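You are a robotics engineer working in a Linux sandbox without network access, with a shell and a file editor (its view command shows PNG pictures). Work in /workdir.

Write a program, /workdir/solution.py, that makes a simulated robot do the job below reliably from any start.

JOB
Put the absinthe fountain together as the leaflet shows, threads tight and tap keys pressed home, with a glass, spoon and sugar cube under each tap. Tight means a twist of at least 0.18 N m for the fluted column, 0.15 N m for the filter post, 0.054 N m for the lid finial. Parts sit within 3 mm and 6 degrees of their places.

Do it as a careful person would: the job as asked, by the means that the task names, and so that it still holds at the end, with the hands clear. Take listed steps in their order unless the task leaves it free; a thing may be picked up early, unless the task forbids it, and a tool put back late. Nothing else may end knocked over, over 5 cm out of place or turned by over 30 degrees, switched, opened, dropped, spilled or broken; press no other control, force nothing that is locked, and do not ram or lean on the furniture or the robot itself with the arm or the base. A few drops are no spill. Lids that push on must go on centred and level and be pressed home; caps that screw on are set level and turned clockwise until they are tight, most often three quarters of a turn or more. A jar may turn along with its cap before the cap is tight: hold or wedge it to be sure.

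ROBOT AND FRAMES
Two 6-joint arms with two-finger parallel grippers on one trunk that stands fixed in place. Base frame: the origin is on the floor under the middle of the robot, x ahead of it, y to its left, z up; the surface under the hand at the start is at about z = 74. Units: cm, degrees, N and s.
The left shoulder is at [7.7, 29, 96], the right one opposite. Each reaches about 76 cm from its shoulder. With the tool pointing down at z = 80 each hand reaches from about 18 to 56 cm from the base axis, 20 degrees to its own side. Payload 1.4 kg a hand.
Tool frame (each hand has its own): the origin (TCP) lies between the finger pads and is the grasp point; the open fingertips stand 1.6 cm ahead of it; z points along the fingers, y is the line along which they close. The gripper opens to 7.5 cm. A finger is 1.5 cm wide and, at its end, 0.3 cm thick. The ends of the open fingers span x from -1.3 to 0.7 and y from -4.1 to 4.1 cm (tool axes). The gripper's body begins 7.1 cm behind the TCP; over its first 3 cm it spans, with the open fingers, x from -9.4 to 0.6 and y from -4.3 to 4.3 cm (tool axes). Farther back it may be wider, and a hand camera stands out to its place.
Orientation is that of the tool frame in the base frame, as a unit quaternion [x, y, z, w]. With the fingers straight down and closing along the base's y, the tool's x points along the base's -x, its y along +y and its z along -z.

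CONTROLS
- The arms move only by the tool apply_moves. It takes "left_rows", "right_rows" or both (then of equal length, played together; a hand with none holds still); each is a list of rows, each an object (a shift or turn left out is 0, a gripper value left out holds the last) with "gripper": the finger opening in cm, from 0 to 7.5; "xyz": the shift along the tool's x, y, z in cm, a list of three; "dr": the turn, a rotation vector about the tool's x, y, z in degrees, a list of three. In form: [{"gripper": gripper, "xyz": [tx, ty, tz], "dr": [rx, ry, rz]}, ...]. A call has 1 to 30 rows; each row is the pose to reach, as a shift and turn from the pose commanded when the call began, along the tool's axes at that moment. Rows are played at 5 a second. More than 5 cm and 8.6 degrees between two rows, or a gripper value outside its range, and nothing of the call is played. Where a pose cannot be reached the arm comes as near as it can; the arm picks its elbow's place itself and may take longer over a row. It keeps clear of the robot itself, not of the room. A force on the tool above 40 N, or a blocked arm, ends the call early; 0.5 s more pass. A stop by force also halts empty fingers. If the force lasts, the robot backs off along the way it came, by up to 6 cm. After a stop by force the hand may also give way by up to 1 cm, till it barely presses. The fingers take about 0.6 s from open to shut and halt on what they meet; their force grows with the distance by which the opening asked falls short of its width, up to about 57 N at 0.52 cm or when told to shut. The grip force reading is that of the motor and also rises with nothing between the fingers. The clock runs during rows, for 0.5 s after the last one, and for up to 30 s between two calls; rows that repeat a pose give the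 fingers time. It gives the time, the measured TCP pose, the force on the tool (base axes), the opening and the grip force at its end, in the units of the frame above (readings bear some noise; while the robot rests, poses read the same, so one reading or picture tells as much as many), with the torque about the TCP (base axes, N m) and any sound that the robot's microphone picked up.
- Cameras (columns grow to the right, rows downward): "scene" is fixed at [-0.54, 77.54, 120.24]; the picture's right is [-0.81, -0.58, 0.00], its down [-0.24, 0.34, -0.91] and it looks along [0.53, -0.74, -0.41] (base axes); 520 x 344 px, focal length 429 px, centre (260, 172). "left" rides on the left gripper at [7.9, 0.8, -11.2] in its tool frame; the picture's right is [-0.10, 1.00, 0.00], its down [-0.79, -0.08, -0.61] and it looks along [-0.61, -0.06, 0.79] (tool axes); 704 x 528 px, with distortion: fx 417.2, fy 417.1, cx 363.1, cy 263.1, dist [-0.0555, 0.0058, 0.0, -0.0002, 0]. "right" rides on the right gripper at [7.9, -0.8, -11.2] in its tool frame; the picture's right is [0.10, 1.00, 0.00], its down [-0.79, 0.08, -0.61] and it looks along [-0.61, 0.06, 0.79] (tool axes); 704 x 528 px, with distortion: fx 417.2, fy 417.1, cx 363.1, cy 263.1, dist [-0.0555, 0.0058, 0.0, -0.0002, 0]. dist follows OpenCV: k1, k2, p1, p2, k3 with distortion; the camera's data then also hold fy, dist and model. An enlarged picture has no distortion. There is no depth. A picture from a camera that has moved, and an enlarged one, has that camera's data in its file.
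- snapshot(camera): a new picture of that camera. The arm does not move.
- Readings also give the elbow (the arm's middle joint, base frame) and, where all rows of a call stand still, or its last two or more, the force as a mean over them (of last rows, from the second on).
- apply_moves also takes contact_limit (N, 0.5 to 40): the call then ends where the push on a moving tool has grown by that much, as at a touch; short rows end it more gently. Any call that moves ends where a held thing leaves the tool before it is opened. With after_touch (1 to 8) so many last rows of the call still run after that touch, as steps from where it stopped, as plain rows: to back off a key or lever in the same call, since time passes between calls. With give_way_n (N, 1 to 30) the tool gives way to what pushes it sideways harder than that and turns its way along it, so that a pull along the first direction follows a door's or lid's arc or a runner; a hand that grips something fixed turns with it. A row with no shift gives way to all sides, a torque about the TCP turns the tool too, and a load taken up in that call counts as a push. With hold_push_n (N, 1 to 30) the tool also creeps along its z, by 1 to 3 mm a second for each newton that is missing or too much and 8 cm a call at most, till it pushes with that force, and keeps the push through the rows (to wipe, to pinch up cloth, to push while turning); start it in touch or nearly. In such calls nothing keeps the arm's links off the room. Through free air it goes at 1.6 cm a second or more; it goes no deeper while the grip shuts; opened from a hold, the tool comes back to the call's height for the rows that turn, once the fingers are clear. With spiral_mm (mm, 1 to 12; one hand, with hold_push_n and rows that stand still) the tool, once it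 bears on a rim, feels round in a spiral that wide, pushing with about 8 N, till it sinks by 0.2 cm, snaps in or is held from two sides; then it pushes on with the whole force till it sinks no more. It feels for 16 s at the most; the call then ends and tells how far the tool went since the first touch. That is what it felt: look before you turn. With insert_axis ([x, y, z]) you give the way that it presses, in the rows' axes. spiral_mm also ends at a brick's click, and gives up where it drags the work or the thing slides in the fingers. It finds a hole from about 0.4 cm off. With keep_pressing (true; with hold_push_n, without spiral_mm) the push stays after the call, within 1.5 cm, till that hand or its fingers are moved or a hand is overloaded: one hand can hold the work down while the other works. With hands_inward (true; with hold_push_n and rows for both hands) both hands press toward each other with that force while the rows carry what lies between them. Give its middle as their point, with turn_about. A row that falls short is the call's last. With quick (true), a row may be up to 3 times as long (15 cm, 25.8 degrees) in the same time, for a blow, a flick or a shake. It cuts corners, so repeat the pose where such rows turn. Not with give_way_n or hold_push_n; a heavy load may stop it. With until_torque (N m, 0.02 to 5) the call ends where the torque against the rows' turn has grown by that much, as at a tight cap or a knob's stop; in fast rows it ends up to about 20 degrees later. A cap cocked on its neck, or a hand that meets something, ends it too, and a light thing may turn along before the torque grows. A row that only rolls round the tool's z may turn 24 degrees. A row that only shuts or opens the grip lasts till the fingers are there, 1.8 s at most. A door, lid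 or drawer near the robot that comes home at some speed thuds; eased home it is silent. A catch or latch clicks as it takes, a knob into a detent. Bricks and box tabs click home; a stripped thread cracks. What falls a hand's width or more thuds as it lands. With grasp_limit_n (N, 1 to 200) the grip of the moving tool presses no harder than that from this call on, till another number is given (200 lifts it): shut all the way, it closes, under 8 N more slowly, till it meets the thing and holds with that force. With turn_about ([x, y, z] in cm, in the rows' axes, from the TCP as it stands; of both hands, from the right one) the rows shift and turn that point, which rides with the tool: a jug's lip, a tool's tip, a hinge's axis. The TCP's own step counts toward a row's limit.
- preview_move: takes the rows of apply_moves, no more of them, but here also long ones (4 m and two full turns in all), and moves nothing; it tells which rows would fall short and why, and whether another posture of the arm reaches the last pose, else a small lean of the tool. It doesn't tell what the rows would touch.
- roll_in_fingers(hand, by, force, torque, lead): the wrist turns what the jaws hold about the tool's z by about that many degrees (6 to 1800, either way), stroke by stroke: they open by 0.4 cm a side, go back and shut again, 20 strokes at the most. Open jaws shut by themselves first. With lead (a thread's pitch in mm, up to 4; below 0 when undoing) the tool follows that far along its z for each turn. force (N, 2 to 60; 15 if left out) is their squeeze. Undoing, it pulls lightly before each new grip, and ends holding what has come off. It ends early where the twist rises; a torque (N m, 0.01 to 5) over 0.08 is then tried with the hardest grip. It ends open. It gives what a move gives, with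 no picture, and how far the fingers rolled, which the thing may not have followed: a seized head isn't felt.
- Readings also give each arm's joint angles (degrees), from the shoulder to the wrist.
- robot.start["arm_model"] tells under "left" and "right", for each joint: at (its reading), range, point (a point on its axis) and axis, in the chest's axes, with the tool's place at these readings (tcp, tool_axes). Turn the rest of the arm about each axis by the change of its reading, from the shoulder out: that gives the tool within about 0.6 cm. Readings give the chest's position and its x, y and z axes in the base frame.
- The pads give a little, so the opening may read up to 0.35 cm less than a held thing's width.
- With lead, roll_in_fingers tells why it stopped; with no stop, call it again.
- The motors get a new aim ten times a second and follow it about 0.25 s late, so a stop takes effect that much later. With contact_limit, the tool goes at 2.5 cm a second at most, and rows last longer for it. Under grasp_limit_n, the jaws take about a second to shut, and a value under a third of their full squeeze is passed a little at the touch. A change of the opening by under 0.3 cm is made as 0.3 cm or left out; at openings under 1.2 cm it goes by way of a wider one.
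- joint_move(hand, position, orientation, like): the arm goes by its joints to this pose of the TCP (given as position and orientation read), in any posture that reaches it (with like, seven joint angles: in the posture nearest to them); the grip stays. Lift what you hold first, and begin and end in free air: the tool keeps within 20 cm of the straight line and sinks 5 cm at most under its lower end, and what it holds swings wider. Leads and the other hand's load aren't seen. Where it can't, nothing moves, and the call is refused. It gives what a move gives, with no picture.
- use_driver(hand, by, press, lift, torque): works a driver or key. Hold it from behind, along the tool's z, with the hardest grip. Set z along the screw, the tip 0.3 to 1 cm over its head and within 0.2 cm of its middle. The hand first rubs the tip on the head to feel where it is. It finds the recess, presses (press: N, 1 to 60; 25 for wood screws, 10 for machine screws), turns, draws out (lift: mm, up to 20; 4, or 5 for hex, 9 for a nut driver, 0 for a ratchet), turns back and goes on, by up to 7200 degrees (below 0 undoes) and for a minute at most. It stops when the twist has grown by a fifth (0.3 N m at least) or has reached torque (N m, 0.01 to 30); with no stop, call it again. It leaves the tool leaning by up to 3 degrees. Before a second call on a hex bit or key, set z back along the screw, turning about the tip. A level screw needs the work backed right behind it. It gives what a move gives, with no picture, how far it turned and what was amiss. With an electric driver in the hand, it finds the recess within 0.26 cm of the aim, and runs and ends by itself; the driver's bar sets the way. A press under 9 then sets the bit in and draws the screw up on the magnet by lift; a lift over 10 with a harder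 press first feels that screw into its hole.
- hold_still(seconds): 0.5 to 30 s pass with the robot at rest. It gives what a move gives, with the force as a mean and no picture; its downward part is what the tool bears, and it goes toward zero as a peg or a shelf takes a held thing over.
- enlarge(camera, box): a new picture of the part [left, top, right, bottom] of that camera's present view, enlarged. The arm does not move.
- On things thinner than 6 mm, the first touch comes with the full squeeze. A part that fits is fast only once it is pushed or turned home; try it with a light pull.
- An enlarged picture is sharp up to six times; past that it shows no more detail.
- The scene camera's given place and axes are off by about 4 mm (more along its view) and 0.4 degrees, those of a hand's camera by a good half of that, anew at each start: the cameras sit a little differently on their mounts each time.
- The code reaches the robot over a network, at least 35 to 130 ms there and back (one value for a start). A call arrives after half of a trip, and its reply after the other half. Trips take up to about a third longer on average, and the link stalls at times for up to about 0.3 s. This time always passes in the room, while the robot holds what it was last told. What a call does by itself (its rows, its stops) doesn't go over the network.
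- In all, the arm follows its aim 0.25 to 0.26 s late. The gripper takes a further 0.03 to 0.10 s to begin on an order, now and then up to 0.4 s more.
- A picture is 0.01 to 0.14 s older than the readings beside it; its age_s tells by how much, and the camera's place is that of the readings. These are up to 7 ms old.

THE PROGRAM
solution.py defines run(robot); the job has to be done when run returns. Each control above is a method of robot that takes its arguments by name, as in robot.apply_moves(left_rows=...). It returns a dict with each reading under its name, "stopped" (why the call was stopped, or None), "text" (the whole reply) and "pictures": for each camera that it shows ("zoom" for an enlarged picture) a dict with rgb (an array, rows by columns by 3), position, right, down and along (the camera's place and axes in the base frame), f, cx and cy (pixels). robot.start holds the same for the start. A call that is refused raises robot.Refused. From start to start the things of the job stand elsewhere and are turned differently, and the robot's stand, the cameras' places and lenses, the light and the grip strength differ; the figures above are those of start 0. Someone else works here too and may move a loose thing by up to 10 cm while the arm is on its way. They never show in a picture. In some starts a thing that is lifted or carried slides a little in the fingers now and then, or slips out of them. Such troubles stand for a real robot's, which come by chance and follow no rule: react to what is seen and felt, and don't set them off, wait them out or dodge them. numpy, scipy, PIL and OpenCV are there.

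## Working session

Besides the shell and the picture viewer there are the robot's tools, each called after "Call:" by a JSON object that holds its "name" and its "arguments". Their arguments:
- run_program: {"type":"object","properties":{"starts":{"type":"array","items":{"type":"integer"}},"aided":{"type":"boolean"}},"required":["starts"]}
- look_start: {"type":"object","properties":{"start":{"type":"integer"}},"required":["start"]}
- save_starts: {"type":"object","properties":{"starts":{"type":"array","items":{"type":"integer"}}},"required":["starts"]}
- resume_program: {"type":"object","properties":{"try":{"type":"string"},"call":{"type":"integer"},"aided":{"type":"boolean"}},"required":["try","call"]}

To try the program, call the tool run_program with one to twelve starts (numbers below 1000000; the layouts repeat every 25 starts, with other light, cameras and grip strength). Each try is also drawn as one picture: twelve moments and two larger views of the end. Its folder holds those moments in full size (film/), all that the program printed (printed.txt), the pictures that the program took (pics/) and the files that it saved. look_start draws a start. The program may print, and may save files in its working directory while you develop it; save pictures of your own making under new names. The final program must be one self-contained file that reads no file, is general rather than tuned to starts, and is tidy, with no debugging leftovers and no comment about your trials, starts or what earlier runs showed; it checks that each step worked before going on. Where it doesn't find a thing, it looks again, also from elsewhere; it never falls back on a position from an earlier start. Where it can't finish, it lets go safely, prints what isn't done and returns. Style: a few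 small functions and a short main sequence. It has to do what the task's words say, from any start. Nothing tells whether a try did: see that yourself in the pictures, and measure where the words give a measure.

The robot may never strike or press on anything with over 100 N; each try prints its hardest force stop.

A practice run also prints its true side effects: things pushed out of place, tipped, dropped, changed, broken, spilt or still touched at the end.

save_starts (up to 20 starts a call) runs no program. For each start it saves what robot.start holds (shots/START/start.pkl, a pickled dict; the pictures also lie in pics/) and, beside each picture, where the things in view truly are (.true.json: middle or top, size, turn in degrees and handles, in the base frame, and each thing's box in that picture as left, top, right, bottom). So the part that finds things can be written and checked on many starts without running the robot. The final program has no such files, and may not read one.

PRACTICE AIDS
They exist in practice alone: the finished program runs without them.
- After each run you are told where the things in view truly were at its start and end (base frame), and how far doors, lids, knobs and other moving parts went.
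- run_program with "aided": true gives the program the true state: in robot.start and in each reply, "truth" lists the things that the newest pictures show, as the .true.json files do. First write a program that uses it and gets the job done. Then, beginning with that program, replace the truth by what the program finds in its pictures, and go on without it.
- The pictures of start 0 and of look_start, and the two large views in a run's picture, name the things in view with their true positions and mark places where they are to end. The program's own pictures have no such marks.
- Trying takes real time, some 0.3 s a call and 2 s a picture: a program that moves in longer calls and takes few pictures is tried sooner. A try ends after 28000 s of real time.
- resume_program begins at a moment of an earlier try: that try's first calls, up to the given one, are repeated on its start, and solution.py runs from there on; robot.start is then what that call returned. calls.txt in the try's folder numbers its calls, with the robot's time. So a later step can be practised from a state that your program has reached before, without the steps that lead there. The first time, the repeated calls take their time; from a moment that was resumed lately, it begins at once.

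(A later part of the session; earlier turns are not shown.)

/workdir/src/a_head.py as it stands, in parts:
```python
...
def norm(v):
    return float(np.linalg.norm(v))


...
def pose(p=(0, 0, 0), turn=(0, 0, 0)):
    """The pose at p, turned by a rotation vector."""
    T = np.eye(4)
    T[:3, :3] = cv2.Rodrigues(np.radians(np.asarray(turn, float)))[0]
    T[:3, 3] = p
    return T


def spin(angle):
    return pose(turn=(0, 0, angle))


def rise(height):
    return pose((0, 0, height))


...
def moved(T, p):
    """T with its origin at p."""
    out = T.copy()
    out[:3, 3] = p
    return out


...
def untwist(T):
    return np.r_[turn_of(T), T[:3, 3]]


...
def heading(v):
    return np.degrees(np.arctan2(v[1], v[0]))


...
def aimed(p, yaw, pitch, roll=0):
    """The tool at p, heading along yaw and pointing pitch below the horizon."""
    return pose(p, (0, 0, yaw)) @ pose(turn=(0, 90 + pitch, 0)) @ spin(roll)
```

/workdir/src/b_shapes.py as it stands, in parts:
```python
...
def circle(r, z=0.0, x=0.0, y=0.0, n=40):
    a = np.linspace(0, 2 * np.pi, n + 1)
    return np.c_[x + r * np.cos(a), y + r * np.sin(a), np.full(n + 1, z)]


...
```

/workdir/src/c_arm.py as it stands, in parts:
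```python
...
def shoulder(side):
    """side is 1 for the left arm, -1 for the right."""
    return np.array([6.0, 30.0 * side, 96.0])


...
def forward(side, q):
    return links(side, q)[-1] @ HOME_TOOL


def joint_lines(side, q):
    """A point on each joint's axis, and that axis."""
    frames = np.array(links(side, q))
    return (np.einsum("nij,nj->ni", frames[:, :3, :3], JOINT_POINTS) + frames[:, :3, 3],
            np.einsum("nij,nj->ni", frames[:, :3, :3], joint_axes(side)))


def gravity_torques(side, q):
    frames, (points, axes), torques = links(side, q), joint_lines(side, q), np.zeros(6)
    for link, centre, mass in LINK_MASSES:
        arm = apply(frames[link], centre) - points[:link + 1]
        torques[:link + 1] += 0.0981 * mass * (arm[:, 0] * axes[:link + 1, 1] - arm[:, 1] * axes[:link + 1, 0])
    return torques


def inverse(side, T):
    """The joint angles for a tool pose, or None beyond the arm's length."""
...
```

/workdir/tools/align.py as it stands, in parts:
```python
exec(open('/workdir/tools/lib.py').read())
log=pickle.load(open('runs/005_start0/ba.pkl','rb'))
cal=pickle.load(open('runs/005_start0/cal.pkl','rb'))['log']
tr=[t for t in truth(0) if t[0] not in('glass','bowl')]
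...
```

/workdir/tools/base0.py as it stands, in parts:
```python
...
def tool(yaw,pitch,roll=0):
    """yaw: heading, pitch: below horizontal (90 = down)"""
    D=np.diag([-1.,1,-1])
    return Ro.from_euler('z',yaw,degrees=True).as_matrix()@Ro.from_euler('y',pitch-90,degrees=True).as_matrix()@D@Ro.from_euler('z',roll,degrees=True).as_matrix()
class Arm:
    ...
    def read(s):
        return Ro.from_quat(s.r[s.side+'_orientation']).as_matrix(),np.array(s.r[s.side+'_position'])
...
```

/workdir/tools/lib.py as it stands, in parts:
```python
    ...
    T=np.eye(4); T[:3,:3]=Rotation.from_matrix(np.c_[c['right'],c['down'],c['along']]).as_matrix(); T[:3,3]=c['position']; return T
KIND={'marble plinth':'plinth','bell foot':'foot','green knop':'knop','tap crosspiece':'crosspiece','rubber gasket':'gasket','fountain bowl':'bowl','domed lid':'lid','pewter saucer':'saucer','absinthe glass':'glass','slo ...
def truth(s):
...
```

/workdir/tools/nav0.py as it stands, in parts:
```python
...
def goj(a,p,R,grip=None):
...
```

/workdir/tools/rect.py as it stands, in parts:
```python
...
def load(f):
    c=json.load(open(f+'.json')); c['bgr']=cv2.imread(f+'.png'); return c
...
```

```bash
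cd /workdir
cat tools/base0.py tools/nav0.py; cat > tmp/trk.py <<'EOF'
exec(open('/workdir/tools/lib.py').read())
log=pickle.load(open('runs/005_start0/cal.pkl','rb'))['log']
print(log[3]['cmd'], log[3]['read'].keys()); print(log[3]['read']['text'])
for s in range(20):
    d={}
    for k,T in truth(s): d.setdefault(k,[]).append(T)
    P=d['plinth'][0]; print(s,P[:2,3],round(heading(P[:3,0])),'rho',[round(norm(P[:2,3]-shoulder(x)[:2])) for x in(1,-1)],*[f"{k[:4]}{[tuple(int(x) for x in T[:2,3]) for T in d[k]]}".replace(' ','') for k in('bowl','lid','column','foot','knop','crosspiece','glass','saucer') if k in d])
EOF
python3 tmp/trk.py
```

```text
import numpy as np, time, pickle, os
from scipy.spatial.transform import Rotation as Ro
np.set_printoptions(precision=2,suppress=True,linewidth=200)
def tool(yaw,pitch,roll=0):
    """yaw: heading, pitch: below horizontal (90 = down)"""
    D=np.diag([-1.,1,-1])
    return Ro.from_euler('z',yaw,degrees=True).as_matrix()@Ro.from_euler('y',pitch-90,degrees=True).as_matrix()@D@Ro.from_euler('z',roll,degrees=True).as_matrix()
class Arm:
    def __init__(s,robot,side):
        s.robot=robot; s.side=side; s.r=robot.start
        s.R,s.p=s.read()
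    def read(s):
        return Ro.from_quat(s.r[s.side+'_orientation']).as_matrix(),np.array(s.r[s.side+'_position'])
    def go(s,p,R=None,grip=None,step=4.0,hold=0,**kw):
        R=s.R if R is None else R; p=np.array(p,float)
        d=s.R.T@(p-s.p); w=Ro.from_matrix(s.R.T@R).as_rotvec(degrees=True)
        n=max(1,int(np.ceil(max(np.linalg.norm(d)/step,np.linalg.norm(w)/8))))
        rows=[dict(xyz=list(d*min(1,(i+1)/n)),dr=list(w*min(1,(i+1)/n)),**({} if grip is None else {'gripper':grip})) for i in range(n+hold)]
        t=time.time()
        s.r=s.robot.apply_moves(**{s.side+'_rows':rows},**kw)
        s.R,s.p=R,p
        Rm,pm=s.read()
        print(s.side,'go',p,'n',n,'err',pm-p,Ro.from_matrix(Rm@R.T).as_rotvec(degrees=True),'q',s.r[s.side+'_joint angles'],'F',s.r[s.side+'_ft_force'],'t',s.r['time_s'],'real %.2f'%(time.time()-t),s.r['stopped'],list(s.r.get('pictures',{})))
        return s.r
LIM=np.array([[-148,173],[-88,118],[2,175],[-88,88],[2,178],[-118,118.]])
def ik(side,p,R):
    s=1 if side=='left' else -1
    W=p-4.4*R[:,0]-16.63*R[:,2]-[6,30*s,96]
    h=np.arctan2(W[1],W[0]); er=np.array([np.cos(h),np.sin(h),0]); n=np.array([-er[1],er[0],0])
    z=R[:,2]; a4=np.arctan2(z@er,z[2])  # angle from vertical
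    if a4<-1: a4+=2*np.pi
    j5=90+s*np.degrees(np.arcsin(z@n))
    u=W@er-2-7.4*np.sin(a4); v=W[2]-7.4*np.cos(a4)
    l1,l2=26.4,np.hypot(24.5,6); c=(u*u+v*v-l1*l1-l2*l2)/(2*l1*l2)
    if abs(c)>1: return None
    e=np.arccos(c); j2=np.arctan2(u,v)-np.arctan2(l2*np.sin(e),l1+l2*np.cos(e)); j3=e+np.arctan2(6,24.5)
    a5=-np.cos(a4)*er+np.sin(a4)*np.array([0,0,1.]); x0=-a5; y0=np.cross(z,x0)
    j6=-s*np.degrees(np.arctan2(R[:,0]@y0,R[:,0]@x0))
    return np.array([-s*np.degrees(h),np.degrees(j2),np.degrees(j3),np.degrees(a4-j2-j3),j5,j6])
def ok(q,m=4): return q is not None and (q>LIM[:,0]+m).all() and (q<LIM[:,1]-m).all()
from base0 import *
from kin0 import Kin
def goj(a,p,R,grip=None):
    robot=a.robot; q0=ik(a.side,a.p,a.R); q1=ik(a.side,np.array(p),R); assert ok(q1,0),(p,q1)
    k=Kin(robot.start,a.side); n=int(max(3,abs(q1-q0).max()/2.5)); rows=[]
    for i in range(1,n+1):
        Ri,pi,_,_=k.fk(q0+(q1-q0)*i/n); pi[2]=max(pi[2],min(a.p[2],p[2]))
        if i==n: Ri,pi=R,np.array(p,float)
        rows.append((Ri,pi))
    for j in range(0,n,28):
        ch=rows[j:j+28]
        a.r=robot.apply_moves(**{a.side+'_rows':[dict(xyz=list(a.R.T@(pi-a.p)),dr=list(Ro.from_matrix(a.R.T@Ri).as_rotvec(degrees=True)),**({} if grip is None else dict(gripper=grip))) for Ri,pi in ch+ch[-1:]]})
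        a.R,a.p=ch[-1]
    if a.r['stopped']: print(a.r['stopped'])
(array([[-0.7 ,  0.  ,  0.72],
       [ 0.  ,  1.  , -0.  ],
       [-0.72,  0.  , -0.7 ]]), array([ 43.4 ,   9.63, 105.97])) dict_keys(['stopped', 'text', 'time_s', 'left_position', 'left_orientation', 'left_ft_force', 'left_torque', 'left_grip_width', 'left_grasp_force', 'left_joint angles', 'left_elbow', 'right_position', 'right_orientation', 'right_ft_force', 'right_torque', 'right_grip_width', 'right_grasp_force', 'right_joint angles', 'right_elbow', "left joints allow a turn about the tool's z of", 'chest position', 'chest axes'])
time_s: 11.6
left_position: [43.19, 9.7, 105.94]
left_orientation: [0.002, 0.922, 0.0, 0.387]
left_ft_force: [-2.4, 1.1, -1.6]
left_torque: [0.02, 0.0, 0.04]
left_grip_width: 7.49
left_grasp_force: 0.1
left_joint angles: [35.5, 7.2, 0.0, 86.8, 46.3, 114.4, 26.3]
left_elbow: [10.3, 26.92, 122.21]
right_position: [22.28, -42.01, 100.9]
right_orientation: [0.259, 0.966, -0.005, 0.017]
right_ft_force: [1.2, -0.9, 0.8]
right_torque: [-0.01, -0.01, -0.01]
right_grip_width: 7.49
right_grasp_force: 0.1
right_joint angles: [-35.4, -7.1, 0.0, 104.3, 80.8, 89.9, -5.4]
right_elbow: [5.01, -29.3, 122.19]
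left joints allow a turn about the tool's z of: [150.0, -90.0]
chest position: [0.01, 0.02, 96.01]
chest axes: [[1.0, 0.0, 0.0], [0.0, 1.0, 0.0], [0.0, 0.0, 1.0]]
0 [54.  7.] -90 rho [53, 61] bowl[(69,25)] lid[(48,39)] colu[(37,41)] foot[(43,9)] knop[(65,1)] cros[(33,8)] glas[(61,-21),(68,-6)] sauc[(37,-9),(70,-23)]
1 [ 59.9 -19.1] -91 rho [73, 55] bowl[(66,6)] lid[(46,14)] colu[(32,21)] foot[(41,-8)] knop[(38,0)] cros[(30,-18)] glas[(44,-29),(59,-41)] sauc[(43,-39),(50,-51)]
2 [49.  2.] -90 rho [51, 54] bowl[(63,29)] lid[(43,32)] colu[(28,34)] foot[(39,22)] knop[(30,12)] cros[(29,-6)] glas[(63,-1),(59,-31)] sauc[(46,-22),(63,-20)]
3 [48.2 -2.8] -84 rho [53, 50] bowl[(58,22)] lid[(42,30)] colu[(30,30)] foot[(46,18)] knop[(37,8)] cros[(31,-3)] glas[(61,-31),(62,-9)] sauc[(45,-38),(48,-23)]
4 [39. -3.] -90 rho [47, 43] bowl[(60,12)] lid[(56,26)] colu[(18,32)] foot[(30,21)] knop[(27,0)] cros[(19,-2)] glas[(45,-31),(45,-41)] sauc[(34,-30),(34,-39)]
5 [44.  2.] -90 rho [47, 50] bowl[(65,20)] lid[(39,37)] colu[(28,37)] foot[(40,22)] knop[(55,4)] cros[(24,3)] glas[(58,-12),(52,-34)] sauc[(46,-20),(43,-33)]
6 [39. -8.] -90 rho [50, 40] bowl[(65,11)] lid[(47,22)] colu[(20,26)] foot[(31,13)] knop[(57,0)] cros[(17,-5)] glas[(52,-15),(40,-29)] sauc[(44,-44),(33,-42)]
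7 [44.  7.] -90 rho [44, 53] bowl[(61,19)] lid[(40,35)] colu[(27,38)] foot[(60,36)] knop[(51,38)] cros[(23,7)] glas[(60,-28),(49,-22)] sauc[(60,5),(39,-18)]
8 [65.3  0.4] 113 rho [66, 67] bowl[(69,26)] lid[(54,35)] colu[(38,32)] foot[(51,23)] knop[(36,-14)] cros[(37,0)] glas[(67,-20),(67,-33)] sauc[(46,-13),(57,-32)]
9 [53.5  3.6] -91 rho [54, 58] bowl[(70,19)] lid[(50,29)] colu[(37,35)] foot[(72,31)] knop[(67,4)] cros[(32,1)] glas[(55,-17),(67,-28)] sauc[(65,-5),(55,-30)]
10 [47.4 -1.6] -86 rho [52, 50] bowl[(64,15)] lid[(55,33)] colu[(28,30)] foot[(52,19)] knop[(57,-5)] cros[(31,-4)] glas[(59,-17),(59,-39)] sauc[(43,-23),(43,-32)]
11 [59.3 -3.7] -94 rho [63, 59] bowl[(70,23)] lid[(51,31)] colu[(36,28)] foot[(52,18)] knop[(31,6)] cros[(33,-10)] glas[(52,-32),(63,-37)] sauc[(46,-21),(47,-40)]
12 [49.  7.] -90 rho [49, 57] bowl[(70,21)] lid[(53,42)] colu[(30,42)] foot[(40,27)] knop[(54,31)] cros[(27,11)] glas[(60,-15),(63,-24)] sauc[(47,-13),(38,-4)]
13 [ 56.5 -13.7] 90 rho [67, 53] bowl[(79,10)] lid[(51,20)] colu[(37,21)] foot[(51,6)] knop[(45,-1)] cros[(30,-10)] glas[(66,-40),(67,-22)] sauc[(54,-34),(50,-43)]
14 [41.4  6.9] -95 rho [42, 51] bowl[(62,22)] lid[(33,37)] colu[(19,37)] foot[(28,27)] knop[(49,29)] cros[(21,7)] glas[(46,-15),(51,-32)] sauc[(53,6),(35,-25)]
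15 [43.3 -7.3] -89 rho [53, 44] bowl[(67,13)] lid[(42,24)] colu[(36,26)] foot[(34,12)] knop[(58,-13)] cros[(23,-10)] glas[(50,-33),(53,-41)] sauc[(60,-23),(41,-43)]
16 [44.8  4.6] -90 rho [46, 52] bowl[(66,20)] lid[(38,27)] colu[(27,35)] foot[(56,4)] knop[(21,18)] cros[(20,3)] glas[(57,-22),(52,-31)] sauc[(57,-10),(40,-17)]
17 [44.  2.] -90 rho [47, 50] bowl[(56,31)] lid[(43,33)] colu[(23,37)] foot[(34,22)] knop[(56,1)] cros[(23,0)] glas[(53,-18),(50,-32)] sauc[(40,-25),(37,-36)]
18 [49.  2.] -90 rho [51, 54] bowl[(75,21)] lid[(45,29)] colu[(32,27)] foot[(58,26)] knop[(47,-17)] cros[(29,-6)] glas[(61,-10),(61,-31)] sauc[(55,-19),(50,-34)]
19 [44. -8.] -90 rho [54, 44] bowl[(58,6)] lid[(47,21)] colu[(26,24)] foot[(41,11)] knop[(53,-8)] cros[(23,-6)] glas[(45,-34),(51,-44)] sauc[(55,-17),(38,-44)]
```

```bash
cd /workdir; cat > tmp/trk.py <<'EOF'
exec(open('/workdir/tools/lib.py').read())
log=pickle.load(open('runs/005_start0/cal.pkl','rb'))['log']
for name,side in(('left',1),('right',-1)):
    L=[e for e in log if e['side']==name]; qc=[];qr=[]
    for e in L:
        T=np.eye(4); T[:3,:3],T[:3,3]=e['cmd']; qc.append(inverse(side,T))
        qr.append(np.array(e['read'][name+'_joint angles'])[[0,1,3,4,5,6]])
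    qc=np.array(qc);qr=np.array(qr); d=qr-qc; dq=np.diff(qc,axis=0,prepend=qc[:1]); G=np.array([gravity_torques(side,q) for q in qr])
    for j in range(6):
        m=abs(dq[:,j])>4; A=np.c_[np.ones(len(d)),np.sign(dq[:,j]),G[:,j]][m]; x=np.linalg.lstsq(A,d[m,j],rcond=1e-3)[0]
        print(name,j+1,m.sum(),'std',d[:,j].std().round(2),'fit c,sign,grav',x,'res',(A@x-d[m,j]).std().round(2),'torque range',G[:,j].min().round(2),G[:,j].max().round(2))
EOF
python3 tmp/trk.py; head -c 600 runs/005_start0/calls.txt
```

```text
left 1 38 std 1.58 fit c,sign,grav [-0.33 -0.34  0.  ] res 1.76 torque range 0.0 0.0
left 2 42 std 3.23 fit c,sign,grav [-2.84 -1.81  0.4 ] res 2.5 torque range -0.58 12.07
left 3 41 std 3.2 fit c,sign,grav [-10.12  -0.94   1.8 ] res 2.18 torque range 5.24 6.57
left 4 39 std 6.41 fit c,sign,grav [ 7.59 -0.85 -9.86] res 6.26 torque range 0.17 1.63
left 5 34 std 2.74 fit c,sign,grav [-0.81 -0.1  -1.57] res 3.25 torque range -0.5 0.48
left 6 31 std 5.03 fit c,sign,grav [  1.52  -1.09 -22.49] res 4.08 torque range -0.03 0.02
right 1 36 std 0.18 fit c,sign,grav [ 0.04 -0.13  0.  ] res 0.13 torque range 0.0 0.0
right 2 42 std 0.34 fit c,sign,grav [ 0.08 -0.31 -0.  ] res 0.18 torque range 0.05 11.68
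right 3 37 std 0.37 fit c,sign,grav [-0.84 -0.33  0.15] res 0.23 torque range 5.14 6.66
right 4 40 std 0.31 fit c,sign,grav [ 0.07 -0.21 -0.05] res 0.26 torque range 0.34 1.6
right 5 41 std 0.3 fit c,sign,grav [-0.04 -0.25  0.03] res 0.18 torque range -0.57 0.42
right 6 41 std 0.24 fit c,sign,grav [-0.01 -0.19  0.48] res 0.16 torque range -0.03 0.03
1 4.6 s apply_moves
2 6.6 s apply_moves
3 6.6 s snapshot
4 8.2 s apply_moves
5 8.2 s snapshot
6 10.0 s apply_moves
7 10.1 s snapshot
8 11.6 s apply_moves
9 11.7 s snapshot
10 13.2 s apply_moves
11 13.3 s snapshot
12 14.7 s apply_moves
13 14.7 s snapshot
14 16.9 s apply_moves
15 16.9 s snapshot
16 19.3 s apply_moves
17 19.4 s snapshot
18 21.9 s apply_moves
19 22.0 s snapshot
20 24.3 s apply_moves
21 24.4 s snapshot
22 26.4 s apply_moves
23 26.4 s snapshot
24 28.5 s apply_moves
25 28.5 s snapshot
26 31.1 s apply_moves
27 31.1 s snapshot
28 33.7 s apply_moves
29 33.8 s snapshot
30 36.3 s apply_mo
```

```bash
cd /workdir; cat >> tmp/trk.py <<'EOF'
print()
L=[e for e in log if e['side']=='left']
for i,e in enumerate(L):
    T=np.eye(4); T[:3,:3],T[:3,3]=e['cmd']; qc=inverse(1,T); qr=np.array(e['read']['left_joint angles'])[[0,1,3,4,5,6]]
    if i>28 and i<40 or (abs(qr-qc).max()>1.2 and i<30): print(i,qc.round(),qr-qc,e['read']['stopped'],e['read']['text'].split('\n')[0][:150])
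EOF
python3 tmp/trk.py | tail -16; grep -i -n "stop\|short" runs/005_start0/printed.txt | head
```

```text
right 4 40 std 0.31 fit c,sign,grav [ 0.07 -0.21 -0.05] res 0.26 torque range 0.34 1.6
right 5 41 std 0.3 fit c,sign,grav [-0.04 -0.25  0.03] res 0.18 torque range -0.57 0.42
right 6 41 std 0.24 fit c,sign,grav [-0.01 -0.19  0.48] res 0.16 torque range -0.03 0.03

9 [ 81.  -3.  97.  51. 139.  47.] [-0.12  0.6  -0.88  1.21 -0.4   0.51] None time_s: 24.3
29 [ 12.   4. 103.  15.  84. -40.] [ 0.12  0.51 -0.34  0.34 -0.04 -0.21] None time_s: 66.7
30 [ -7.   4. 121.  -2.  76. -37.] [ 0.02  0.33 -0.5   0.68 -0.07 -0.28] None time_s: 68.5
31 [-10.  19.  94.  22.  51. -29.] [ 0.16 -0.37  0.57 -0.56 -0.13 -0.31] None time_s: 70.7
32 [15. 32. 62. 37. 88. -2.] [-0.08 -0.02 -0.21 -0.13 -0.37 -0.46] None time_s: 73.6
33 [11. 31. 70. 36. 91.  1.] [ 0.13  0.44 -0.23  0.13 -0.22 -0.2 ] None time_s: 74.8
34 [15. 25. 62. 52. 93.  3.] [-0.04  0.86 -0.36  0.08 -0.12 -0.01] None time_s: 76.4
35 [19. 30. 63. 68. 85.  9.] [-0.24 -0.01 -0.06 -0.06  0.02 -0.09] None time_s: 78.0
36 [19. 37. 54. 78. 98. 27.] [-0.08 -0.16  0.06 -0.26 -0.43 -0.45] None time_s: 79.8
37 [ 46.  47.  33.  55. 119.  25.] [-0.08  0.4  -1.29  0.8  -0.38  0.25] None time_s: 82.1
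38 [ 24.  48.  38.  50. 117.  23.] [ 0.07  0.1   0.06 -0.11  0.15  0.3 ] None time_s: 84.1
39 [ 0. -0. 86. 56. 61. 21.] [ 0.12  0.66 -0.7   0.24 -0.01 -0.07] None time_s: 88.1
```

```bash
cd /workdir; python3 - <<'EOF'
import pickle,numpy as np
for s in range(0,20,3):
    d=pickle.load(open(f'shots/{s}/start.pkl','rb')); m=d['arm_model']['left']
    print(s,d['chest position'],d['chest axes'][0],d['left_position'],d['left_grip_width'],{k:(round(d['pictures'][k]['f'],1),round(d['pictures'][k]['cx'],1),np.round(d['pictures'][k]['position'],0).tolist() if k=='scene' else np.round(d['pictures'][k]['dist'][:4],4).tolist()) for k in ('left','scene')})
print(d['pictures']['left']['right'])
EOF
cat > solution.py <<'EOF'
import sys
sys.path.insert(0,'/workdir/tools')
from nav0 import *
def run(robot):
    R=Arm(robot,'right'); D=tool(0,90)
    goj(R,[45,-16,92],D,0); goj(R,[45,-16,80],D,0)
    def mv(d,n=1,show=True,**kw):
        rows=[dict(xyz=list(D.T@np.array(d,float)*(i+1)/n)) for i in range(n)]
        r=robot.apply_moves(right_rows=rows,**kw)
        if show: print(d,kw,np.array(r['right_position'])-[45,-16,80],r['right_ft_force'],r['time_s'],r['stopped'],[l for l in r['text'].split('\n') if not l.startswith(('left','right_','chest','time','right joints'))])
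        return np.array(r['right_position'])-[45,-16,80]
    for ax in range(3):
        o=[]
        for s in [1]*4+[-1]*8+[1]*4: o.append(mv(np.eye(3)[ax]*.08*s,show=False))
        o=np.array(o); print('axis',ax); print((o.T*100).round().astype(int))
    mv([0,0,-6],6,contact_limit=4); mv([0,0,0]); mv([0,0,0])
    for i in range(4): mv([0,0,-.25])
    mv([0,0,1]); mv([0,0,1]); mv([0,0,1])
    mv([0,0,-3],15,contact_limit=2); mv([0,0,0]); mv([0,0,2])
    mv([0,0,-1.5]); mv([0,0,0],5,hold_push_n=8); mv([0,0,0]); mv([0,0,2])
    mv([0,0,-1.8]); mv([0,0,0],3,hold_push_n=8,spiral_mm=3); mv([0,0,0]); mv([0,0,2])
EOF
```

```text
0 [0.01, 0.02, 96.01] [1.0, 0.0, 0.0] [30.43, 13.88, 95.77] 7.49 {'left': (417.2, 363.1, [-0.0555, 0.0058, 0.0, -0.0002]), 'scene': (428.9, 260.0, [-1.0, 78.0, 120.0])}
3 [0.02, 0.0, 96.0] [1.0, 0.0, 0.0] [32.28, 8.92, 95.8] 7.49 {'left': (417.2, 363.1, [-0.0555, 0.0058, 0.0, -0.0002]), 'scene': (409.2, 260.0, [3.0, -78.0, 124.0])}
6 [0.0, -0.01, 95.98] [1.0, 0.0, 0.0] [27.26, 3.34, 95.83] 7.5 {'left': (417.2, 363.1, [-0.0555, 0.0058, 0.0, -0.0002]), 'scene': (422.9, 260.0, [4.0, -88.0, 113.0])}
9 [0.0, 0.02, 96.0] [1.0, 0.0004, 0.0] [31.28, 11.53, 95.8] 7.52 {'left': (417.2, 363.1, [-0.0555, 0.0058, 0.0, -0.0002]), 'scene': (437.8, 260.0, [33.0, -84.0, 114.0])}
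12 [0.01, 0.01, 96.01] [1.0, 0.0, 0.0] [26.35, 45.82, 98.5] 7.51 {'left': (417.2, 363.1, [-0.0555, 0.0058, 0.0, -0.0002]), 'scene': (472.6, 260.0, [20.0, 94.0, 111.0])}
15 [-0.03, 0.02, 96.02] [1.0, 0.0, 0.0] [29.74, 39.94, 95.57] 7.49 {'left': (417.2, 363.1, [-0.0555, 0.0058, 0.0, -0.0002]), 'scene': (427.6, 260.0, [11.0, -89.0, 112.0])}
18 [0.0, 0.01, 96.0] [1.0, 0.0, 0.0] [27.86, 43.35, 95.54] 7.49 {'left': (417.2, 363.1, [-0.0555, 0.0058, 0.0, -0.0002]), 'scene': (408.7, 260.0, [26.0, -83.0, 114.0])}
[0.0957 0.9954 0.0011]
```

Call:
{"name": "run_program", "arguments": {"starts": [0]}}

```text
start 0: the program ran to its end; ended at 80 s after 71 calls; force stops 0; side effects: none; picture: runs/007_start0/film.png
truly, at the start (base frame, cm): marble plinth middle [54.0, 7.0, 76.5], turned -90.0 degrees; bell foot middle [43.0, 9.7, 75.1], turned 174.0 degrees; green knop middle [65.6, 1.1, 74.8], turned 30.0 degrees; tap crosspiece middle [33.5, 8.0, 75.5], turned 76.0 degrees; rubber gasket middle [42.3, -1.2, 75.6], turned -101.0 degrees; fountain bowl middle [69.8, 25.1, 78.5], turned 88.0 degrees; domed lid middle [48.4, 39.9, 76.2], turned 90.0 degrees; pewter saucer middle [37.9, -9.8, 74.7], turned 92.0 degrees; absinthe glass middle [61.0, -21.5, 79.2], turned 178.0 degrees; slotted spoon middle [34.7, -26.3, 75.6], turned -86.0 degrees; sugar cube middle [44.7, 15.4, 74.7], turned 108.0 degrees; pewter saucer middle [70.6, -23.9, 74.7], turned -114.0 degrees; absinthe glass middle [68.4, -6.5, 79.2], turned 103.0 degrees; slotted spoon middle [40.1, -25.9, 75.6], turned -86.0 degrees; sugar cube middle [66.1, 11.7, 74.7], turned -121.0 degrees; fluted column middle [37.0, 41.2, 84.6], turned -90.0 degrees
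truly, at the end (base frame, cm): marble plinth middle [54.0, 7.0, 76.5], turned -90.0 degrees; bell foot middle [43.0, 9.7, 75.1], turned 174.0 degrees; green knop middle [65.6, 1.1, 74.8], turned 30.0 degrees; tap crosspiece middle [33.5, 8.0, 75.5], turned 76.0 degrees; rubber gasket middle [42.3, -1.2, 75.6], turned -101.0 degrees; fountain bowl middle [69.8, 25.1, 78.5], turned 88.0 degrees; domed lid middle [48.4, 39.9, 76.2], turned 90.0 degrees; pewter saucer middle [37.9, -9.8, 74.7], turned 92.0 degrees; absinthe glass middle [61.0, -21.5, 79.2], turned 178.0 degrees; slotted spoon middle [34.7, -26.3, 75.6], turned -86.0 degrees; sugar cube middle [44.7, 15.4, 74.7], turned 108.0 degrees; pewter saucer middle [70.6, -23.9, 74.7], turned -114.0 degrees; absinthe glass middle [68.4, -6.5, 79.2], turned 103.0 degrees; slotted spoon middle [40.1, -25.9, 75.6], turned -86.0 degrees; sugar cube middle [66.1, 11.7, 74.7], turned -121.0 degrees; fluted column middle [37.0, 41.2, 84.6], turned -90.0 degrees
[[ -3  -5  -1  -1   1   5   5   4   5   8   3  -1  -2  -2  -6  -3]
 [ 12  16  22  24  20  17  11  13  10   4   3 -11 -11  -6  -5   5]
 [ -7  -8  -3  -1  -1   0  -2  -3  -3  -3  -6 -11 -11 -10  -9  -7]]
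axis 2
[[-3 -7 -8 -6 -6 -3 -2  0 -1  3  8  7  7  6  2  6]
 [ 0  0  2  2  2  2  0  0  0  1  2  2  2  0 12  2]
 [-6 -4  3  4  4  4  3  1  2  0  0  0  0 -1 -4  3]]
[0, 0, -6] {'contact_limit': 4} [-0.05  0.03 -0.44] [-2.5, -0.9, 0.2] 43.0 stopped in row 2 (right hand): the force on the tool changed by as much as was asked; the commanded pose now lies on the row's line, as far along as the tool got ["stopped in row 2 (right hand): the force on the tool changed by as much as was asked; the commanded pose now lies on the row's line, as far along as the tool got"]
[0, 0, 0] {} [-0.02 -0.04 -0.44] [-1.2, -0.3, 0.4] 43.8 None []
[0, 0, 0] {} [-0.04  0.03 -0.44] [1.3, -0.4, -1.3] 44.5 None []
[0, 0, -0.25] {} [-0.08  0.04 -0.56] [1.8, 1.6, 0.0] 45.3 None []
[0, 0, -0.25] {} [-0.08  0.02 -0.69] [-10.3, -3.3, 1.3] 46.0 None []
[0, 0, -0.25] {} [-0.04 -0.04 -0.79] [-11.0, -3.5, 1.6] 46.8 None []
[0, 0, -0.25] {} [ 0.12  0.13 -0.91] [-0.1, -0.7, 0.5] 47.6 None []
[0, 0, 1] {} [-0.29 -0.01 -0.65] [-3.3, -1.4, -2.7] 48.3 None []
[0, 0, 1] {} [-0.15 -0.07  0.3 ] [-1.7, -1.1, -1.3] 49.1 None []
[0, 0, 1] {} [-0.22 -0.05  1.29] [-2.0, -1.7, -1.7] 49.8 None []
[0, 0, -3] {'contact_limit': 2} [-0.18 -0.04  1.26] [-9.4, -2.6, -0.4] 50.8 stopped in row 2 (right hand): the force on the tool changed by as much as was asked; the commanded pose now lies on the row's line, as far along as the tool got ["stopped in row 2 (right hand): the force on the tool changed by as much as was asked; the commanded pose now lies on the row's line, as far along as the tool got"]
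[0, 0, 0] {} [ 0.09 -0.06  1.42] [9.5, 3.1, -0.6] 51.5 None []
[0, 0, 2] {} [-0.19 -0.04  2.62] [-0.7, 0.4, -2.5] 52.3 None []
[0, 0, -1.5] {} [0.2  0.19 2.2 ] [10.1, 2.3, 0.5] 53.2 None []
[0, 0, 0] {'hold_push_n': 8} [0.13 0.07 0.45] [4.4, 1.7, -0.2] 54.7 None []
[0, 0, 0] {} [0.09 0.08 0.43] [0.2, -0.1, 1.0] 55.5 None []
[0, 0, 2] {} [-0.25  0.02  1.58] [9.3, 2.7, -2.7] 56.2 None []
[0, 0, -1.8] {} [0.21 0.09 0.68] [-9.6, -3.2, 0.8] 57.0 None []
[0, 0, 0] {'hold_push_n': 8, 'spiral_mm': 3} [ 0.17  0.19 -4.6 ] [7.6, 1.5, 10.8] 78.2 None ['the right tool went since the first touch: [0.01, 0.01, 0.0]']
[0, 0, 0] {} [ 0.19  0.1  -4.61] [0.8, 0.1, 11.7] 78.9 None []
[0, 0, 2] {} [ 0.2   0.15 -4.46] [5.8, 1.9, 3.0] 79.7 None []
```

```bash
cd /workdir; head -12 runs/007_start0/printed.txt
```

```text
axis 0
[[ -5   6  20  21  21  22  10  -5 -19 -20 -39 -42 -42 -43 -29  -4]
 [ 12   8  13  13  13  17  15  12   6   6  -7   0   0   0  -2   5]
 [ 17  17  16  16  16  16   3  -4 -17 -18 -29 -33 -33 -34 -27  -7]]
axis 1
[[ -3  -5  -1  -1   1   5   5   4   5   8   3  -1  -2  -2  -6  -3]
 [ 12  16  22  24  20  17  11  13  10   4   3 -11 -11  -6  -5   5]
 [ -7  -8  -3  -1  -1   0  -2  -3  -3  -3  -6 -11 -11 -10  -9  -7]]
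axis 2
[[-3 -7 -8 -6 -6 -3 -2  0 -1  3  8  7  7  6  2  6]
 [ 0  0  2  2  2  2  0  0  0  1  2  2  2  0 12  2]
 [-6 -4  3  4  4  4  3  1  2  0  0  0  0 -1 -4  3]]
```

```bash
cd /workdir; cat > solution.py <<'EOF'
exec(open('/workdir/tools/lib.py').read())
def run(robot):
    out=[]; rng=np.random.default_rng(1)
    for name,side,T0 in (('right',-1,aimed((52,-14,97),20,45)),):
        r=robot.start; T=np.eye(4); T[:3,:3]=Rotation.from_quat(r[name+'_orientation']).as_matrix(); T[:3,3]=r[name+'_position']
        def go(qs):
            nonlocal T
            rows=[]
            for q in qs:
                x=untwist(inv(T)@forward(side,q)); rows.append(dict(xyz=list(x[3:]),dr=list(x[:3])))
            r=robot.apply_moves(**{name+'_rows':rows}); T=forward(side,qs[-1]); out.append((np.array(qs),r)); return r
        robot.apply_moves(left_rows=[dict(xyz=[0,3.*i,0]) for i in range(1,7)])
        q=inverse(side,T); q0=inverse(side,T0); go(np.linspace(q,q0,25)[1:]); q=q0
        for i in range(170):
            if i%17==16: 
                for k in range(2): out.append((np.array([q]),robot.hold_still(seconds=2)))
                continue
            sc=[.15,.4,.4,1,3][rng.integers(5)]; n=rng.choice([1,1,3]) if sc<3 else 4
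            q1=q+rng.normal(size=6)*sc-.1*(q-q0); go(np.linspace(q,q1,n+1)[1:]); q=q1
    pickle.dump(out,open('id.pkl','wb'))
EOF
```

```text
(no output)
```

Call:
{"name": "run_program", "arguments": {"starts": [0]}}

```text
start 0: the program ran to its end; ended at 226 s after 182 calls; force stops 0; side effects: none; picture: runs/008_start0/film.png
truly, at the start (base frame, cm): marble plinth middle [54.0, 7.0, 76.5], turned -90.0 degrees; bell foot middle [43.0, 9.7, 75.1], turned 174.0 degrees; green knop middle [65.6, 1.1, 74.8], turned 30.0 degrees; tap crosspiece middle [33.5, 8.0, 75.5], turned 76.0 degrees; rubber gasket middle [42.3, -1.2, 75.6], turned -101.0 degrees; fountain bowl middle [69.8, 25.1, 78.5], turned 88.0 degrees; domed lid middle [48.4, 39.9, 76.2], turned 90.0 degrees; pewter saucer middle [37.9, -9.8, 74.7], turned 92.0 degrees; absinthe glass middle [61.0, -21.5, 79.2], turned 178.0 degrees; slotted spoon middle [34.7, -26.3, 75.6], turned -86.0 degrees; sugar cube middle [44.7, 15.4, 74.7], turned 108.0 degrees; pewter saucer middle [70.6, -23.9, 74.7], turned -114.0 degrees; absinthe glass middle [68.4, -6.5, 79.2], turned 103.0 degrees; slotted spoon middle [40.1, -25.9, 75.6], turned -86.0 degrees; sugar cube middle [66.1, 11.7, 74.7], turned -121.0 degrees; fluted column middle [37.0, 41.2, 84.6], turned -90.0 degrees
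truly, at the end (base frame, cm): marble plinth middle [54.0, 7.0, 76.5], turned -90.0 degrees; bell foot middle [43.0, 9.7, 75.1], turned 174.0 degrees; green knop middle [65.6, 1.1, 74.8], turned 30.0 degrees; tap crosspiece middle [33.5, 8.0, 75.5], turned 76.0 degrees; rubber gasket middle [42.3, -1.2, 75.6], turned -101.0 degrees; fountain bowl middle [69.8, 25.1, 78.5], turned 88.0 degrees; domed lid middle [48.4, 39.9, 76.2], turned 90.0 degrees; pewter saucer middle [37.9, -9.8, 74.7], turned 92.0 degrees; absinthe glass middle [61.0, -21.5, 79.2], turned 178.0 degrees; slotted spoon middle [34.7, -26.3, 75.6], turned -86.0 degrees; sugar cube middle [44.7, 15.4, 74.7], turned 108.0 degrees; pewter saucer middle [70.6, -23.9, 74.7], turned -114.0 degrees; absinthe glass middle [68.4, -6.5, 79.2], turned 103.0 degrees; slotted spoon middle [40.1, -25.9, 75.6], turned -86.0 degrees; sugar cube middle [66.1, 11.7, 74.7], turned -121.0 degrees; fluted column middle [37.0, 41.2, 84.6], turned -90.0 degrees
```

```bash
cd /workdir; cat > tmp/id.py <<'EOF'
exec(open('/workdir/tools/lib.py').read())
import matplotlib; matplotlib.use('Agg'); import matplotlib.pyplot as plt
out=pickle.load(open(sys.argv[1],'rb')); side=-1; name='right'
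def qread(r):
    q=np.array(r[name+'_joint angles'])[[0,1,3,4,5,6]]; p,a=joint_lines(side,q); T=forward(side,q)
    J=np.radians(np.cross(a,T[:3,3]-p)).T
    return q+np.linalg.pinv(J)@(r[name+'_position']-T[:3,3]),q
C=np.array([o[0][-1] for o in out]); Q=np.array([qread(o[1])[0] for o in out]); Q0=np.array([qread(o[1])[1] for o in out])
print((Q-Q0).mean(0),(Q-Q0).std(0))
fig,ax=plt.subplots(3,6,figsize=(18,9))
for j in range(6):
    e0=C[1:,j]-Q[:-1,j]; dq=Q[1:,j]-Q[:-1,j]
    ax[0,j].plot(e0,dq,'.'); ax[0,j].set_xlim(-1.5,1.5); ax[0,j].set_ylim(-1.5,1.5); ax[0,j].grid()
    ax[1,j].plot(e0,e0-dq,'.'); ax[1,j].grid(); ax[1,j].set_xlim(-4,4)
    ax[2,j].plot(C[1:,j]-C[:-1,j],dq,'.'); ax[2,j].set_xlim(-1.5,1.5); ax[2,j].set_ylim(-1.5,1.5); ax[2,j].grid()
plt.tight_layout(); plt.savefig('tmp/a.png',dpi=70)
for i in (16,17,18,19,34,35,36,37): print(Q[i]-C[i],out[i][1]['right_ft_force'])
EOF
python3 tmp/id.py runs/008_start0/id.pkl
```

```text
Traceback (most recent call last):
  File "/workdir/tmp/id.py", line 2, in <module>
    import matplotlib; matplotlib.use('Agg'); import matplotlib.pyplot as plt
    ^^^^^^^^^^^^^^^^^
ModuleNotFoundError: No module named 'matplotlib'
```

```bash
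cd /workdir; cat >> tools/lib.py <<'EOF'
def scatter(x,y,xl,yl,w=260,h=260,grid=.5,title=''):
    im=np.full((h,w,3),255,np.uint8); X=lambda v:int((v-xl[0])/(xl[1]-xl[0])*w); Y=lambda v:int(h-(v-yl[0])/(yl[1]-yl[0])*h)
    for g in np.arange(-40,41)*grid:
        c=(0,0,0) if g==0 else (215,215,215); cv2.line(im,(X(g),0),(X(g),h),c); cv2.line(im,(0,Y(g)),(w,Y(g)),c)
    for a,b in zip(x,y): cv2.circle(im,(X(a),Y(b)),2,(200,0,0),-1)
    cv2.putText(im,title,(3,12),0,.4,(0,0,200)); cv2.rectangle(im,(0,0),(w-1,h-1),(0,0,0)); return im
EOF
python3 - <<'EOF'
s=open('/workdir/tmp/id.py').read()
s=s.replace("import matplotlib; matplotlib.use('Agg'); import matplotlib.pyplot as plt\n","")
s=s[:s.index('fig,ax')]+'''rows=[]
for j in range(6):
    e0=C[1:,j]-Q[:-1,j]; dq=Q[1:,j]-Q[:-1,j]
    rows.append(np.vstack([scatter(e0,dq,(-1.5,1.5),(-1.5,1.5),title=f'j{j+1} move vs cmd-q'),scatter(e0,e0-dq,(-4,4),(-1,1),title='left over')]))
cv2.imwrite('tmp/a.png',np.hstack(rows))
'''+s[s.index('for i in (16'):]
open('/workdir/tmp/id.py','w').write(s)
EOF
python3 tmp/id.py runs/008_start0/id.pkl
```

```text
[-0. -0. -0.  0.  0. -0.] [0.03 0.03 0.02 0.02 0.01 0.  ]
[-0.16  0.39 -0.14  0.2   0.01  0.  ] [0.6, 0.1, -0.5]
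[-0.16  0.38 -0.14  0.21  0.01  0.  ] [1.3, 0.5, 0.5]
[-0.16  0.36 -0.11  0.2   0.01  0.  ] [2.1, -0.5, 0.2]
[-0.13  0.48 -0.4   0.17  0.06 -0.06] [10.9, 1.1, 2.3]
[-0.12  0.37  0.23  0.01  0.07 -0.1 ] [1.6, 0.2, -1.1]
[-0.02  0.41  0.2   0.    0.13 -0.09] [0.6, 0.5, 0.2]
[-0.02  0.4   0.19  0.    0.13 -0.09] [1.0, -0.3, -0.5]
[-0.14  0.23 -0.15 -0.1   0.08  0.13] [1.5, 0.8, 0.8]
```

View /workdir/tmp/a.png

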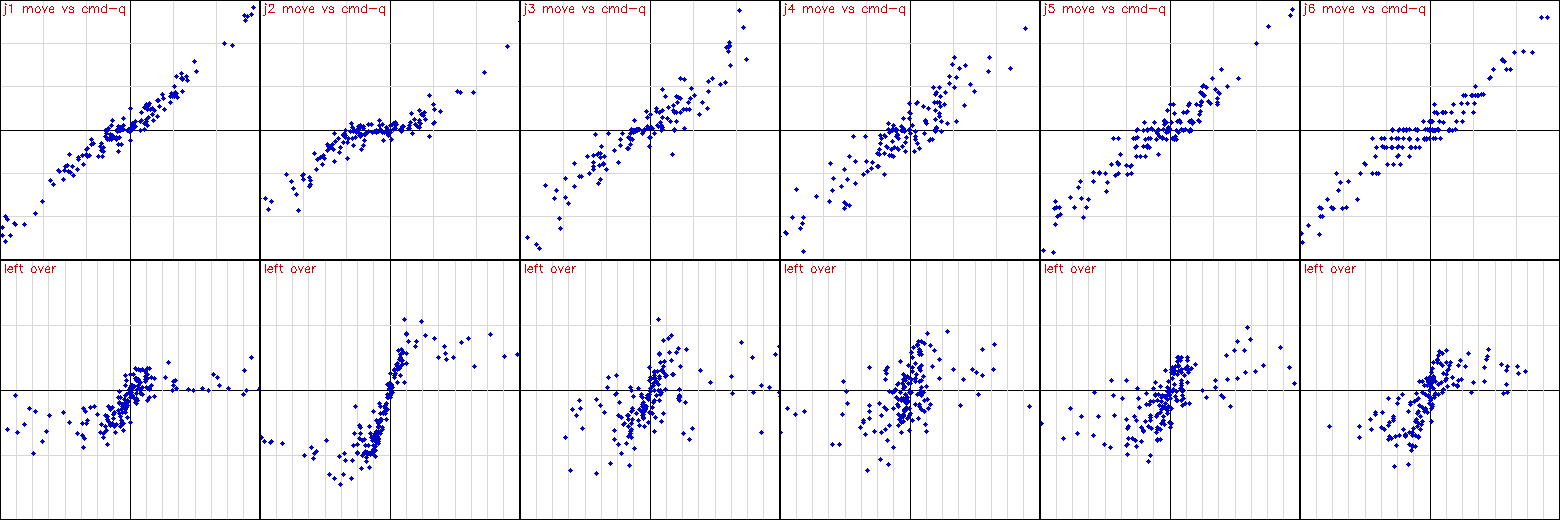

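```bash
cd /workdir; cat >> tmp/id.py <<'EOF'
from scipy.optimize import least_squares
R=[]
for j in range(6):
    e0=C[1:,j]-Q[:-1,j]; left=C[1:,j]-Q[1:,j]
    f=lambda v: v[0]+v[1]*np.tanh((e0-v[0])/v[1]*v[2])-left
    S=least_squares(f,[0,.3,1]); R.append(-f(S.x)); print(j+1,S.x,R[-1].std().round(3),'autocorr',np.corrcoef(R[-1][1:],R[-1][:-1])[0,1].round(2))
R=np.array(R); print(np.corrcoef(R))
E=np.array([untwist(inv(moved(np.eye(4),forward(side,c)[:3,3]))@forward(side,c+r)@inv(moved(forward(side,c),0))) for c,r in zip(C[1:],R.T)]); print('cart resid',E.std(0))
E=np.array([untwist(inv(moved(np.eye(4),forward(side,c)[:3,3]))@forward(side,q)@inv(moved(forward(side,c),0))) for c,q in zip(C,Q)]); print('cart err',E.mean(0),E.std(0))
t=np.arange(len(C))
cv2.imwrite('tmp/a.png',np.vstack([np.hstack([scatter(t,(C-Q)[:,j+k],(0,190),(-.8,.8),w=480,h=200,grid=.2*1000 if 0 else .2) for j in range(3)]) for k in(0,3)]))
EOF
python3 tmp/id.py runs/008_start0/id.pkl | tail -14
```

```text
1 [-0.09  0.15  0.57] 0.087 autocorr 0.19
2 [-0.06  0.42  1.02] 0.096 autocorr -0.02
3 [-0.08  0.16  0.63] 0.161 autocorr 0.19
4 [-0.02  0.19  0.34] 0.172 autocorr 0.14
5 [-0.06  0.2   0.5 ] 0.137 autocorr 0.01
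6 [-0.06  0.21  0.73] 0.113 autocorr -0.02
[[ 1.    0.07  0.04  0.01  0.57  0.25]
 [ 0.07  1.   -0.42  0.34 -0.02 -0.1 ]
 [ 0.04 -0.42  1.   -0.66 -0.03  0.05]
 [ 0.01  0.34 -0.66  1.    0.06 -0.  ]
 [ 0.57 -0.02 -0.03  0.06  1.    0.23]
 [ 0.25 -0.1   0.05 -0.    0.23  1.  ]]
cart resid [0.12 0.16 0.12 0.06 0.06 0.09]
cart err [-0.08  0.23 -0.02 -0.06  0.04 -0.17] [0.22 0.39 0.22 0.11 0.13 0.28]
```

```bash
cd /workdir; cat >> tmp/id.py <<'EOF'
tau=[]
for q,(qs,r) in zip(Q,out):
    p,a=joint_lines(side,q); T=forward(side,q)
    tau.append(np.cross(a,T[:3,3]-p)@np.array(r['right_ft_force'])/100+a@np.array(r['right_torque']))
tau=np.array(tau)
for j in range(6):
    x=np.polyfit((C-Q)[:,j],tau[:,j],1); print(j+1,'Nm/deg',x,'tau std',tau[:,j].std().round(3),'corr',np.corrcoef((C-Q)[:,j],tau[:,j])[0,1].round(2))
cv2.imwrite('tmp/a.png',np.hstack([scatter((C-Q)[:,j],tau[:,j]/(1 if j<3 else .1),(-1,1),(-2,2)) for j in range(6)]))
print(np.array([o[1]['right_ft_force'] for o in out]).std(0))
EOF
python3 tmp/id.py runs/008_start0/id.pkl | tail -7
cat > solution.py <<'EOF'
exec(open('/workdir/tools/lib.py').read())
def run(robot):
    out=[]; name,side='right',-1
    r=robot.start; T=np.eye(4); T[:3,:3]=Rotation.from_quat(r[name+'_orientation']).as_matrix(); T[:3,3]=r[name+'_position']
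    def go(qs,g=0):
        nonlocal T
        rows=[]
        for q in qs:
            x=untwist(inv(T)@forward(side,q)); rows.append(dict(xyz=list(x[3:]),dr=list(x[:3]),gripper=g))
        r=robot.apply_moves(**{name+'_rows':rows}); T=forward(side,qs[-1]); out.append((np.array(qs),r)); return r
    q=inverse(side,T)
    for P in (aimed((47,-21,88),25,60),aimed((47,-21,79),25,60)):
        q0=inverse(side,P); go(np.linspace(q,q0,20)[1:]); q=q0
    for d in list(np.arange(.5,7.1,.5))+[6,5,4,3]:
        r=go([inverse(side,rise(-d)@P)]*2); print(d,np.array(r['right_position'])-P[:3,3],r['right_ft_force'],r['right_mean force'] if 'right_mean force' in r else '',r['stopped'])
        if r['stopped']: break
    for dy in (.5,1,1.5,2,1,0,-1,-2):
        if not r['stopped']: r=go([inverse(side,pose((0,dy,-5))@P@spin(dy*2))]*2)
    pickle.dump(out,open('id.pkl','wb'))
EOF
```

```text
1 Nm/deg [-0.64 -0.06] tau std 0.349 corr -0.28
2 Nm/deg [-0.5   0.07] tau std 0.785 corr -0.21
3 Nm/deg [-2.86 -0.22] tau std 1.725 corr -0.35
4 Nm/deg [-0.19 -0.07] tau std 1.132 corr -0.04
5 Nm/deg [-0.12 -0.  ] tau std 0.114 corr -0.21
6 Nm/deg [-0.08  0.  ] tau std 0.063 corr -0.27
[4.64 1.63 1.87]
```

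Call:
{"name": "run_program", "arguments": {"starts": [0]}}

```text
start 0: the program ran to its end; ended at 34 s after 28 calls; force stops 0; side effects: none; picture: runs/009_start0/film.png
truly, at the start (base frame, cm): marble plinth middle [54.0, 7.0, 76.5], turned -90.0 degrees; bell foot middle [43.0, 9.7, 75.1], turned 174.0 degrees; green knop middle [65.6, 1.1, 74.8], turned 30.0 degrees; tap crosspiece middle [33.5, 8.0, 75.5], turned 76.0 degrees; rubber gasket middle [42.3, -1.2, 75.6], turned -101.0 degrees; fountain bowl middle [69.8, 25.1, 78.5], turned 88.0 degrees; domed lid middle [48.4, 39.9, 76.2], turned 90.0 degrees; pewter saucer middle [37.9, -9.8, 74.7], turned 92.0 degrees; absinthe glass middle [61.0, -21.5, 79.2], turned 178.0 degrees; slotted spoon middle [34.7, -26.3, 75.6], turned -86.0 degrees; sugar cube middle [44.7, 15.4, 74.7], turned 108.0 degrees; pewter saucer middle [70.6, -23.9, 74.7], turned -114.0 degrees; absinthe glass middle [68.4, -6.5, 79.2], turned 103.0 degrees; slotted spoon middle [40.1, -25.9, 75.6], turned -86.0 degrees; sugar cube middle [66.1, 11.7, 74.7], turned -121.0 degrees; fluted column middle [37.0, 41.2, 84.6], turned -90.0 degrees
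truly, at the end (base frame, cm): marble plinth middle [54.0, 7.0, 76.5], turned -90.0 degrees; bell foot middle [43.0, 9.7, 75.1], turned 174.0 degrees; green knop middle [65.6, 1.1, 74.8], turned 30.0 degrees; tap crosspiece middle [33.5, 8.0, 75.5], turned 76.0 degrees; rubber gasket middle [42.3, -1.2, 75.6], turned -101.0 degrees; fountain bowl middle [69.8, 25.1, 78.5], turned 88.0 degrees; domed lid middle [48.4, 39.9, 76.2], turned 90.0 degrees; pewter saucer middle [37.9, -9.8, 74.7], turned 92.0 degrees; absinthe glass middle [61.0, -21.5, 79.2], turned 178.0 degrees; slotted spoon middle [34.7, -26.3, 75.6], turned -86.0 degrees; sugar cube middle [44.7, 15.4, 74.7], turned 108.0 degrees; pewter saucer middle [70.6, -23.9, 74.7], turned -114.0 degrees; absinthe glass middle [68.4, -6.5, 79.2], turned 103.0 degrees; slotted spoon middle [40.1, -25.9, 75.6], turned -86.0 degrees; sugar cube middle [66.1, 11.7, 74.7], turned -121.0 degrees; fluted column middle [37.0, 41.2, 84.6], turned -90.0 degrees
0.5 [ 0.13  0.06 -0.21] [1.3, 0.1, 0.7]  None
1.0 [ 0.17  0.08 -0.68] [1.3, 1.1, 1.4]  None
1.5 [ 0.15  0.02 -1.21] [0.3, -0.1, 2.1]  None
2.0 [ 0.12  0.06 -1.74] [0.9, -0.4, 0.7]  None
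2.5 [ 0.13  0.01 -2.2 ] [0.2, -0.1, 1.8]  None
3.0 [ 0.07  0.06 -2.8 ] [0.3, 0.1, 0.5]  None
3.5 [ 0.09  0.05 -2.96] [-1.4, -1.7, 3.9]  None
4.0 [ 0.09  0.02 -3.  ] [-3.3, -0.7, 7.2]  None
4.5 [ 0.09  0.04 -3.02] [-5.3, -0.5, 12.0]  None
5.0 [ 0.08  0.05 -3.07] [-7.6, -2.0, 15.2]  None
5.5 [ 0.08  0.04 -3.09] [-8.7, -2.6, 18.6]  None
6.0 [ 0.08  0.05 -3.14] [-10.1, -3.2, 21.6]  None
6.5 [ 0.06  0.07 -3.2 ] [-13.7, -2.1, 25.0]  None
7.0 [ 0.06  0.08 -3.25] [-15.1, -3.3, 28.8]  None
6 [ 0.06  0.1  -3.15] [-11.0, -2.9, 22.9]  None
5 [ 0.08  0.07 -3.08] [-6.1, -0.8, 14.8]  None
4 [ 0.1   0.02 -2.96] [3.3, 0.1, 3.4]  None
3 [ 0.1   0.02 -2.87] [6.5, 2.1, -3.6]  None
```

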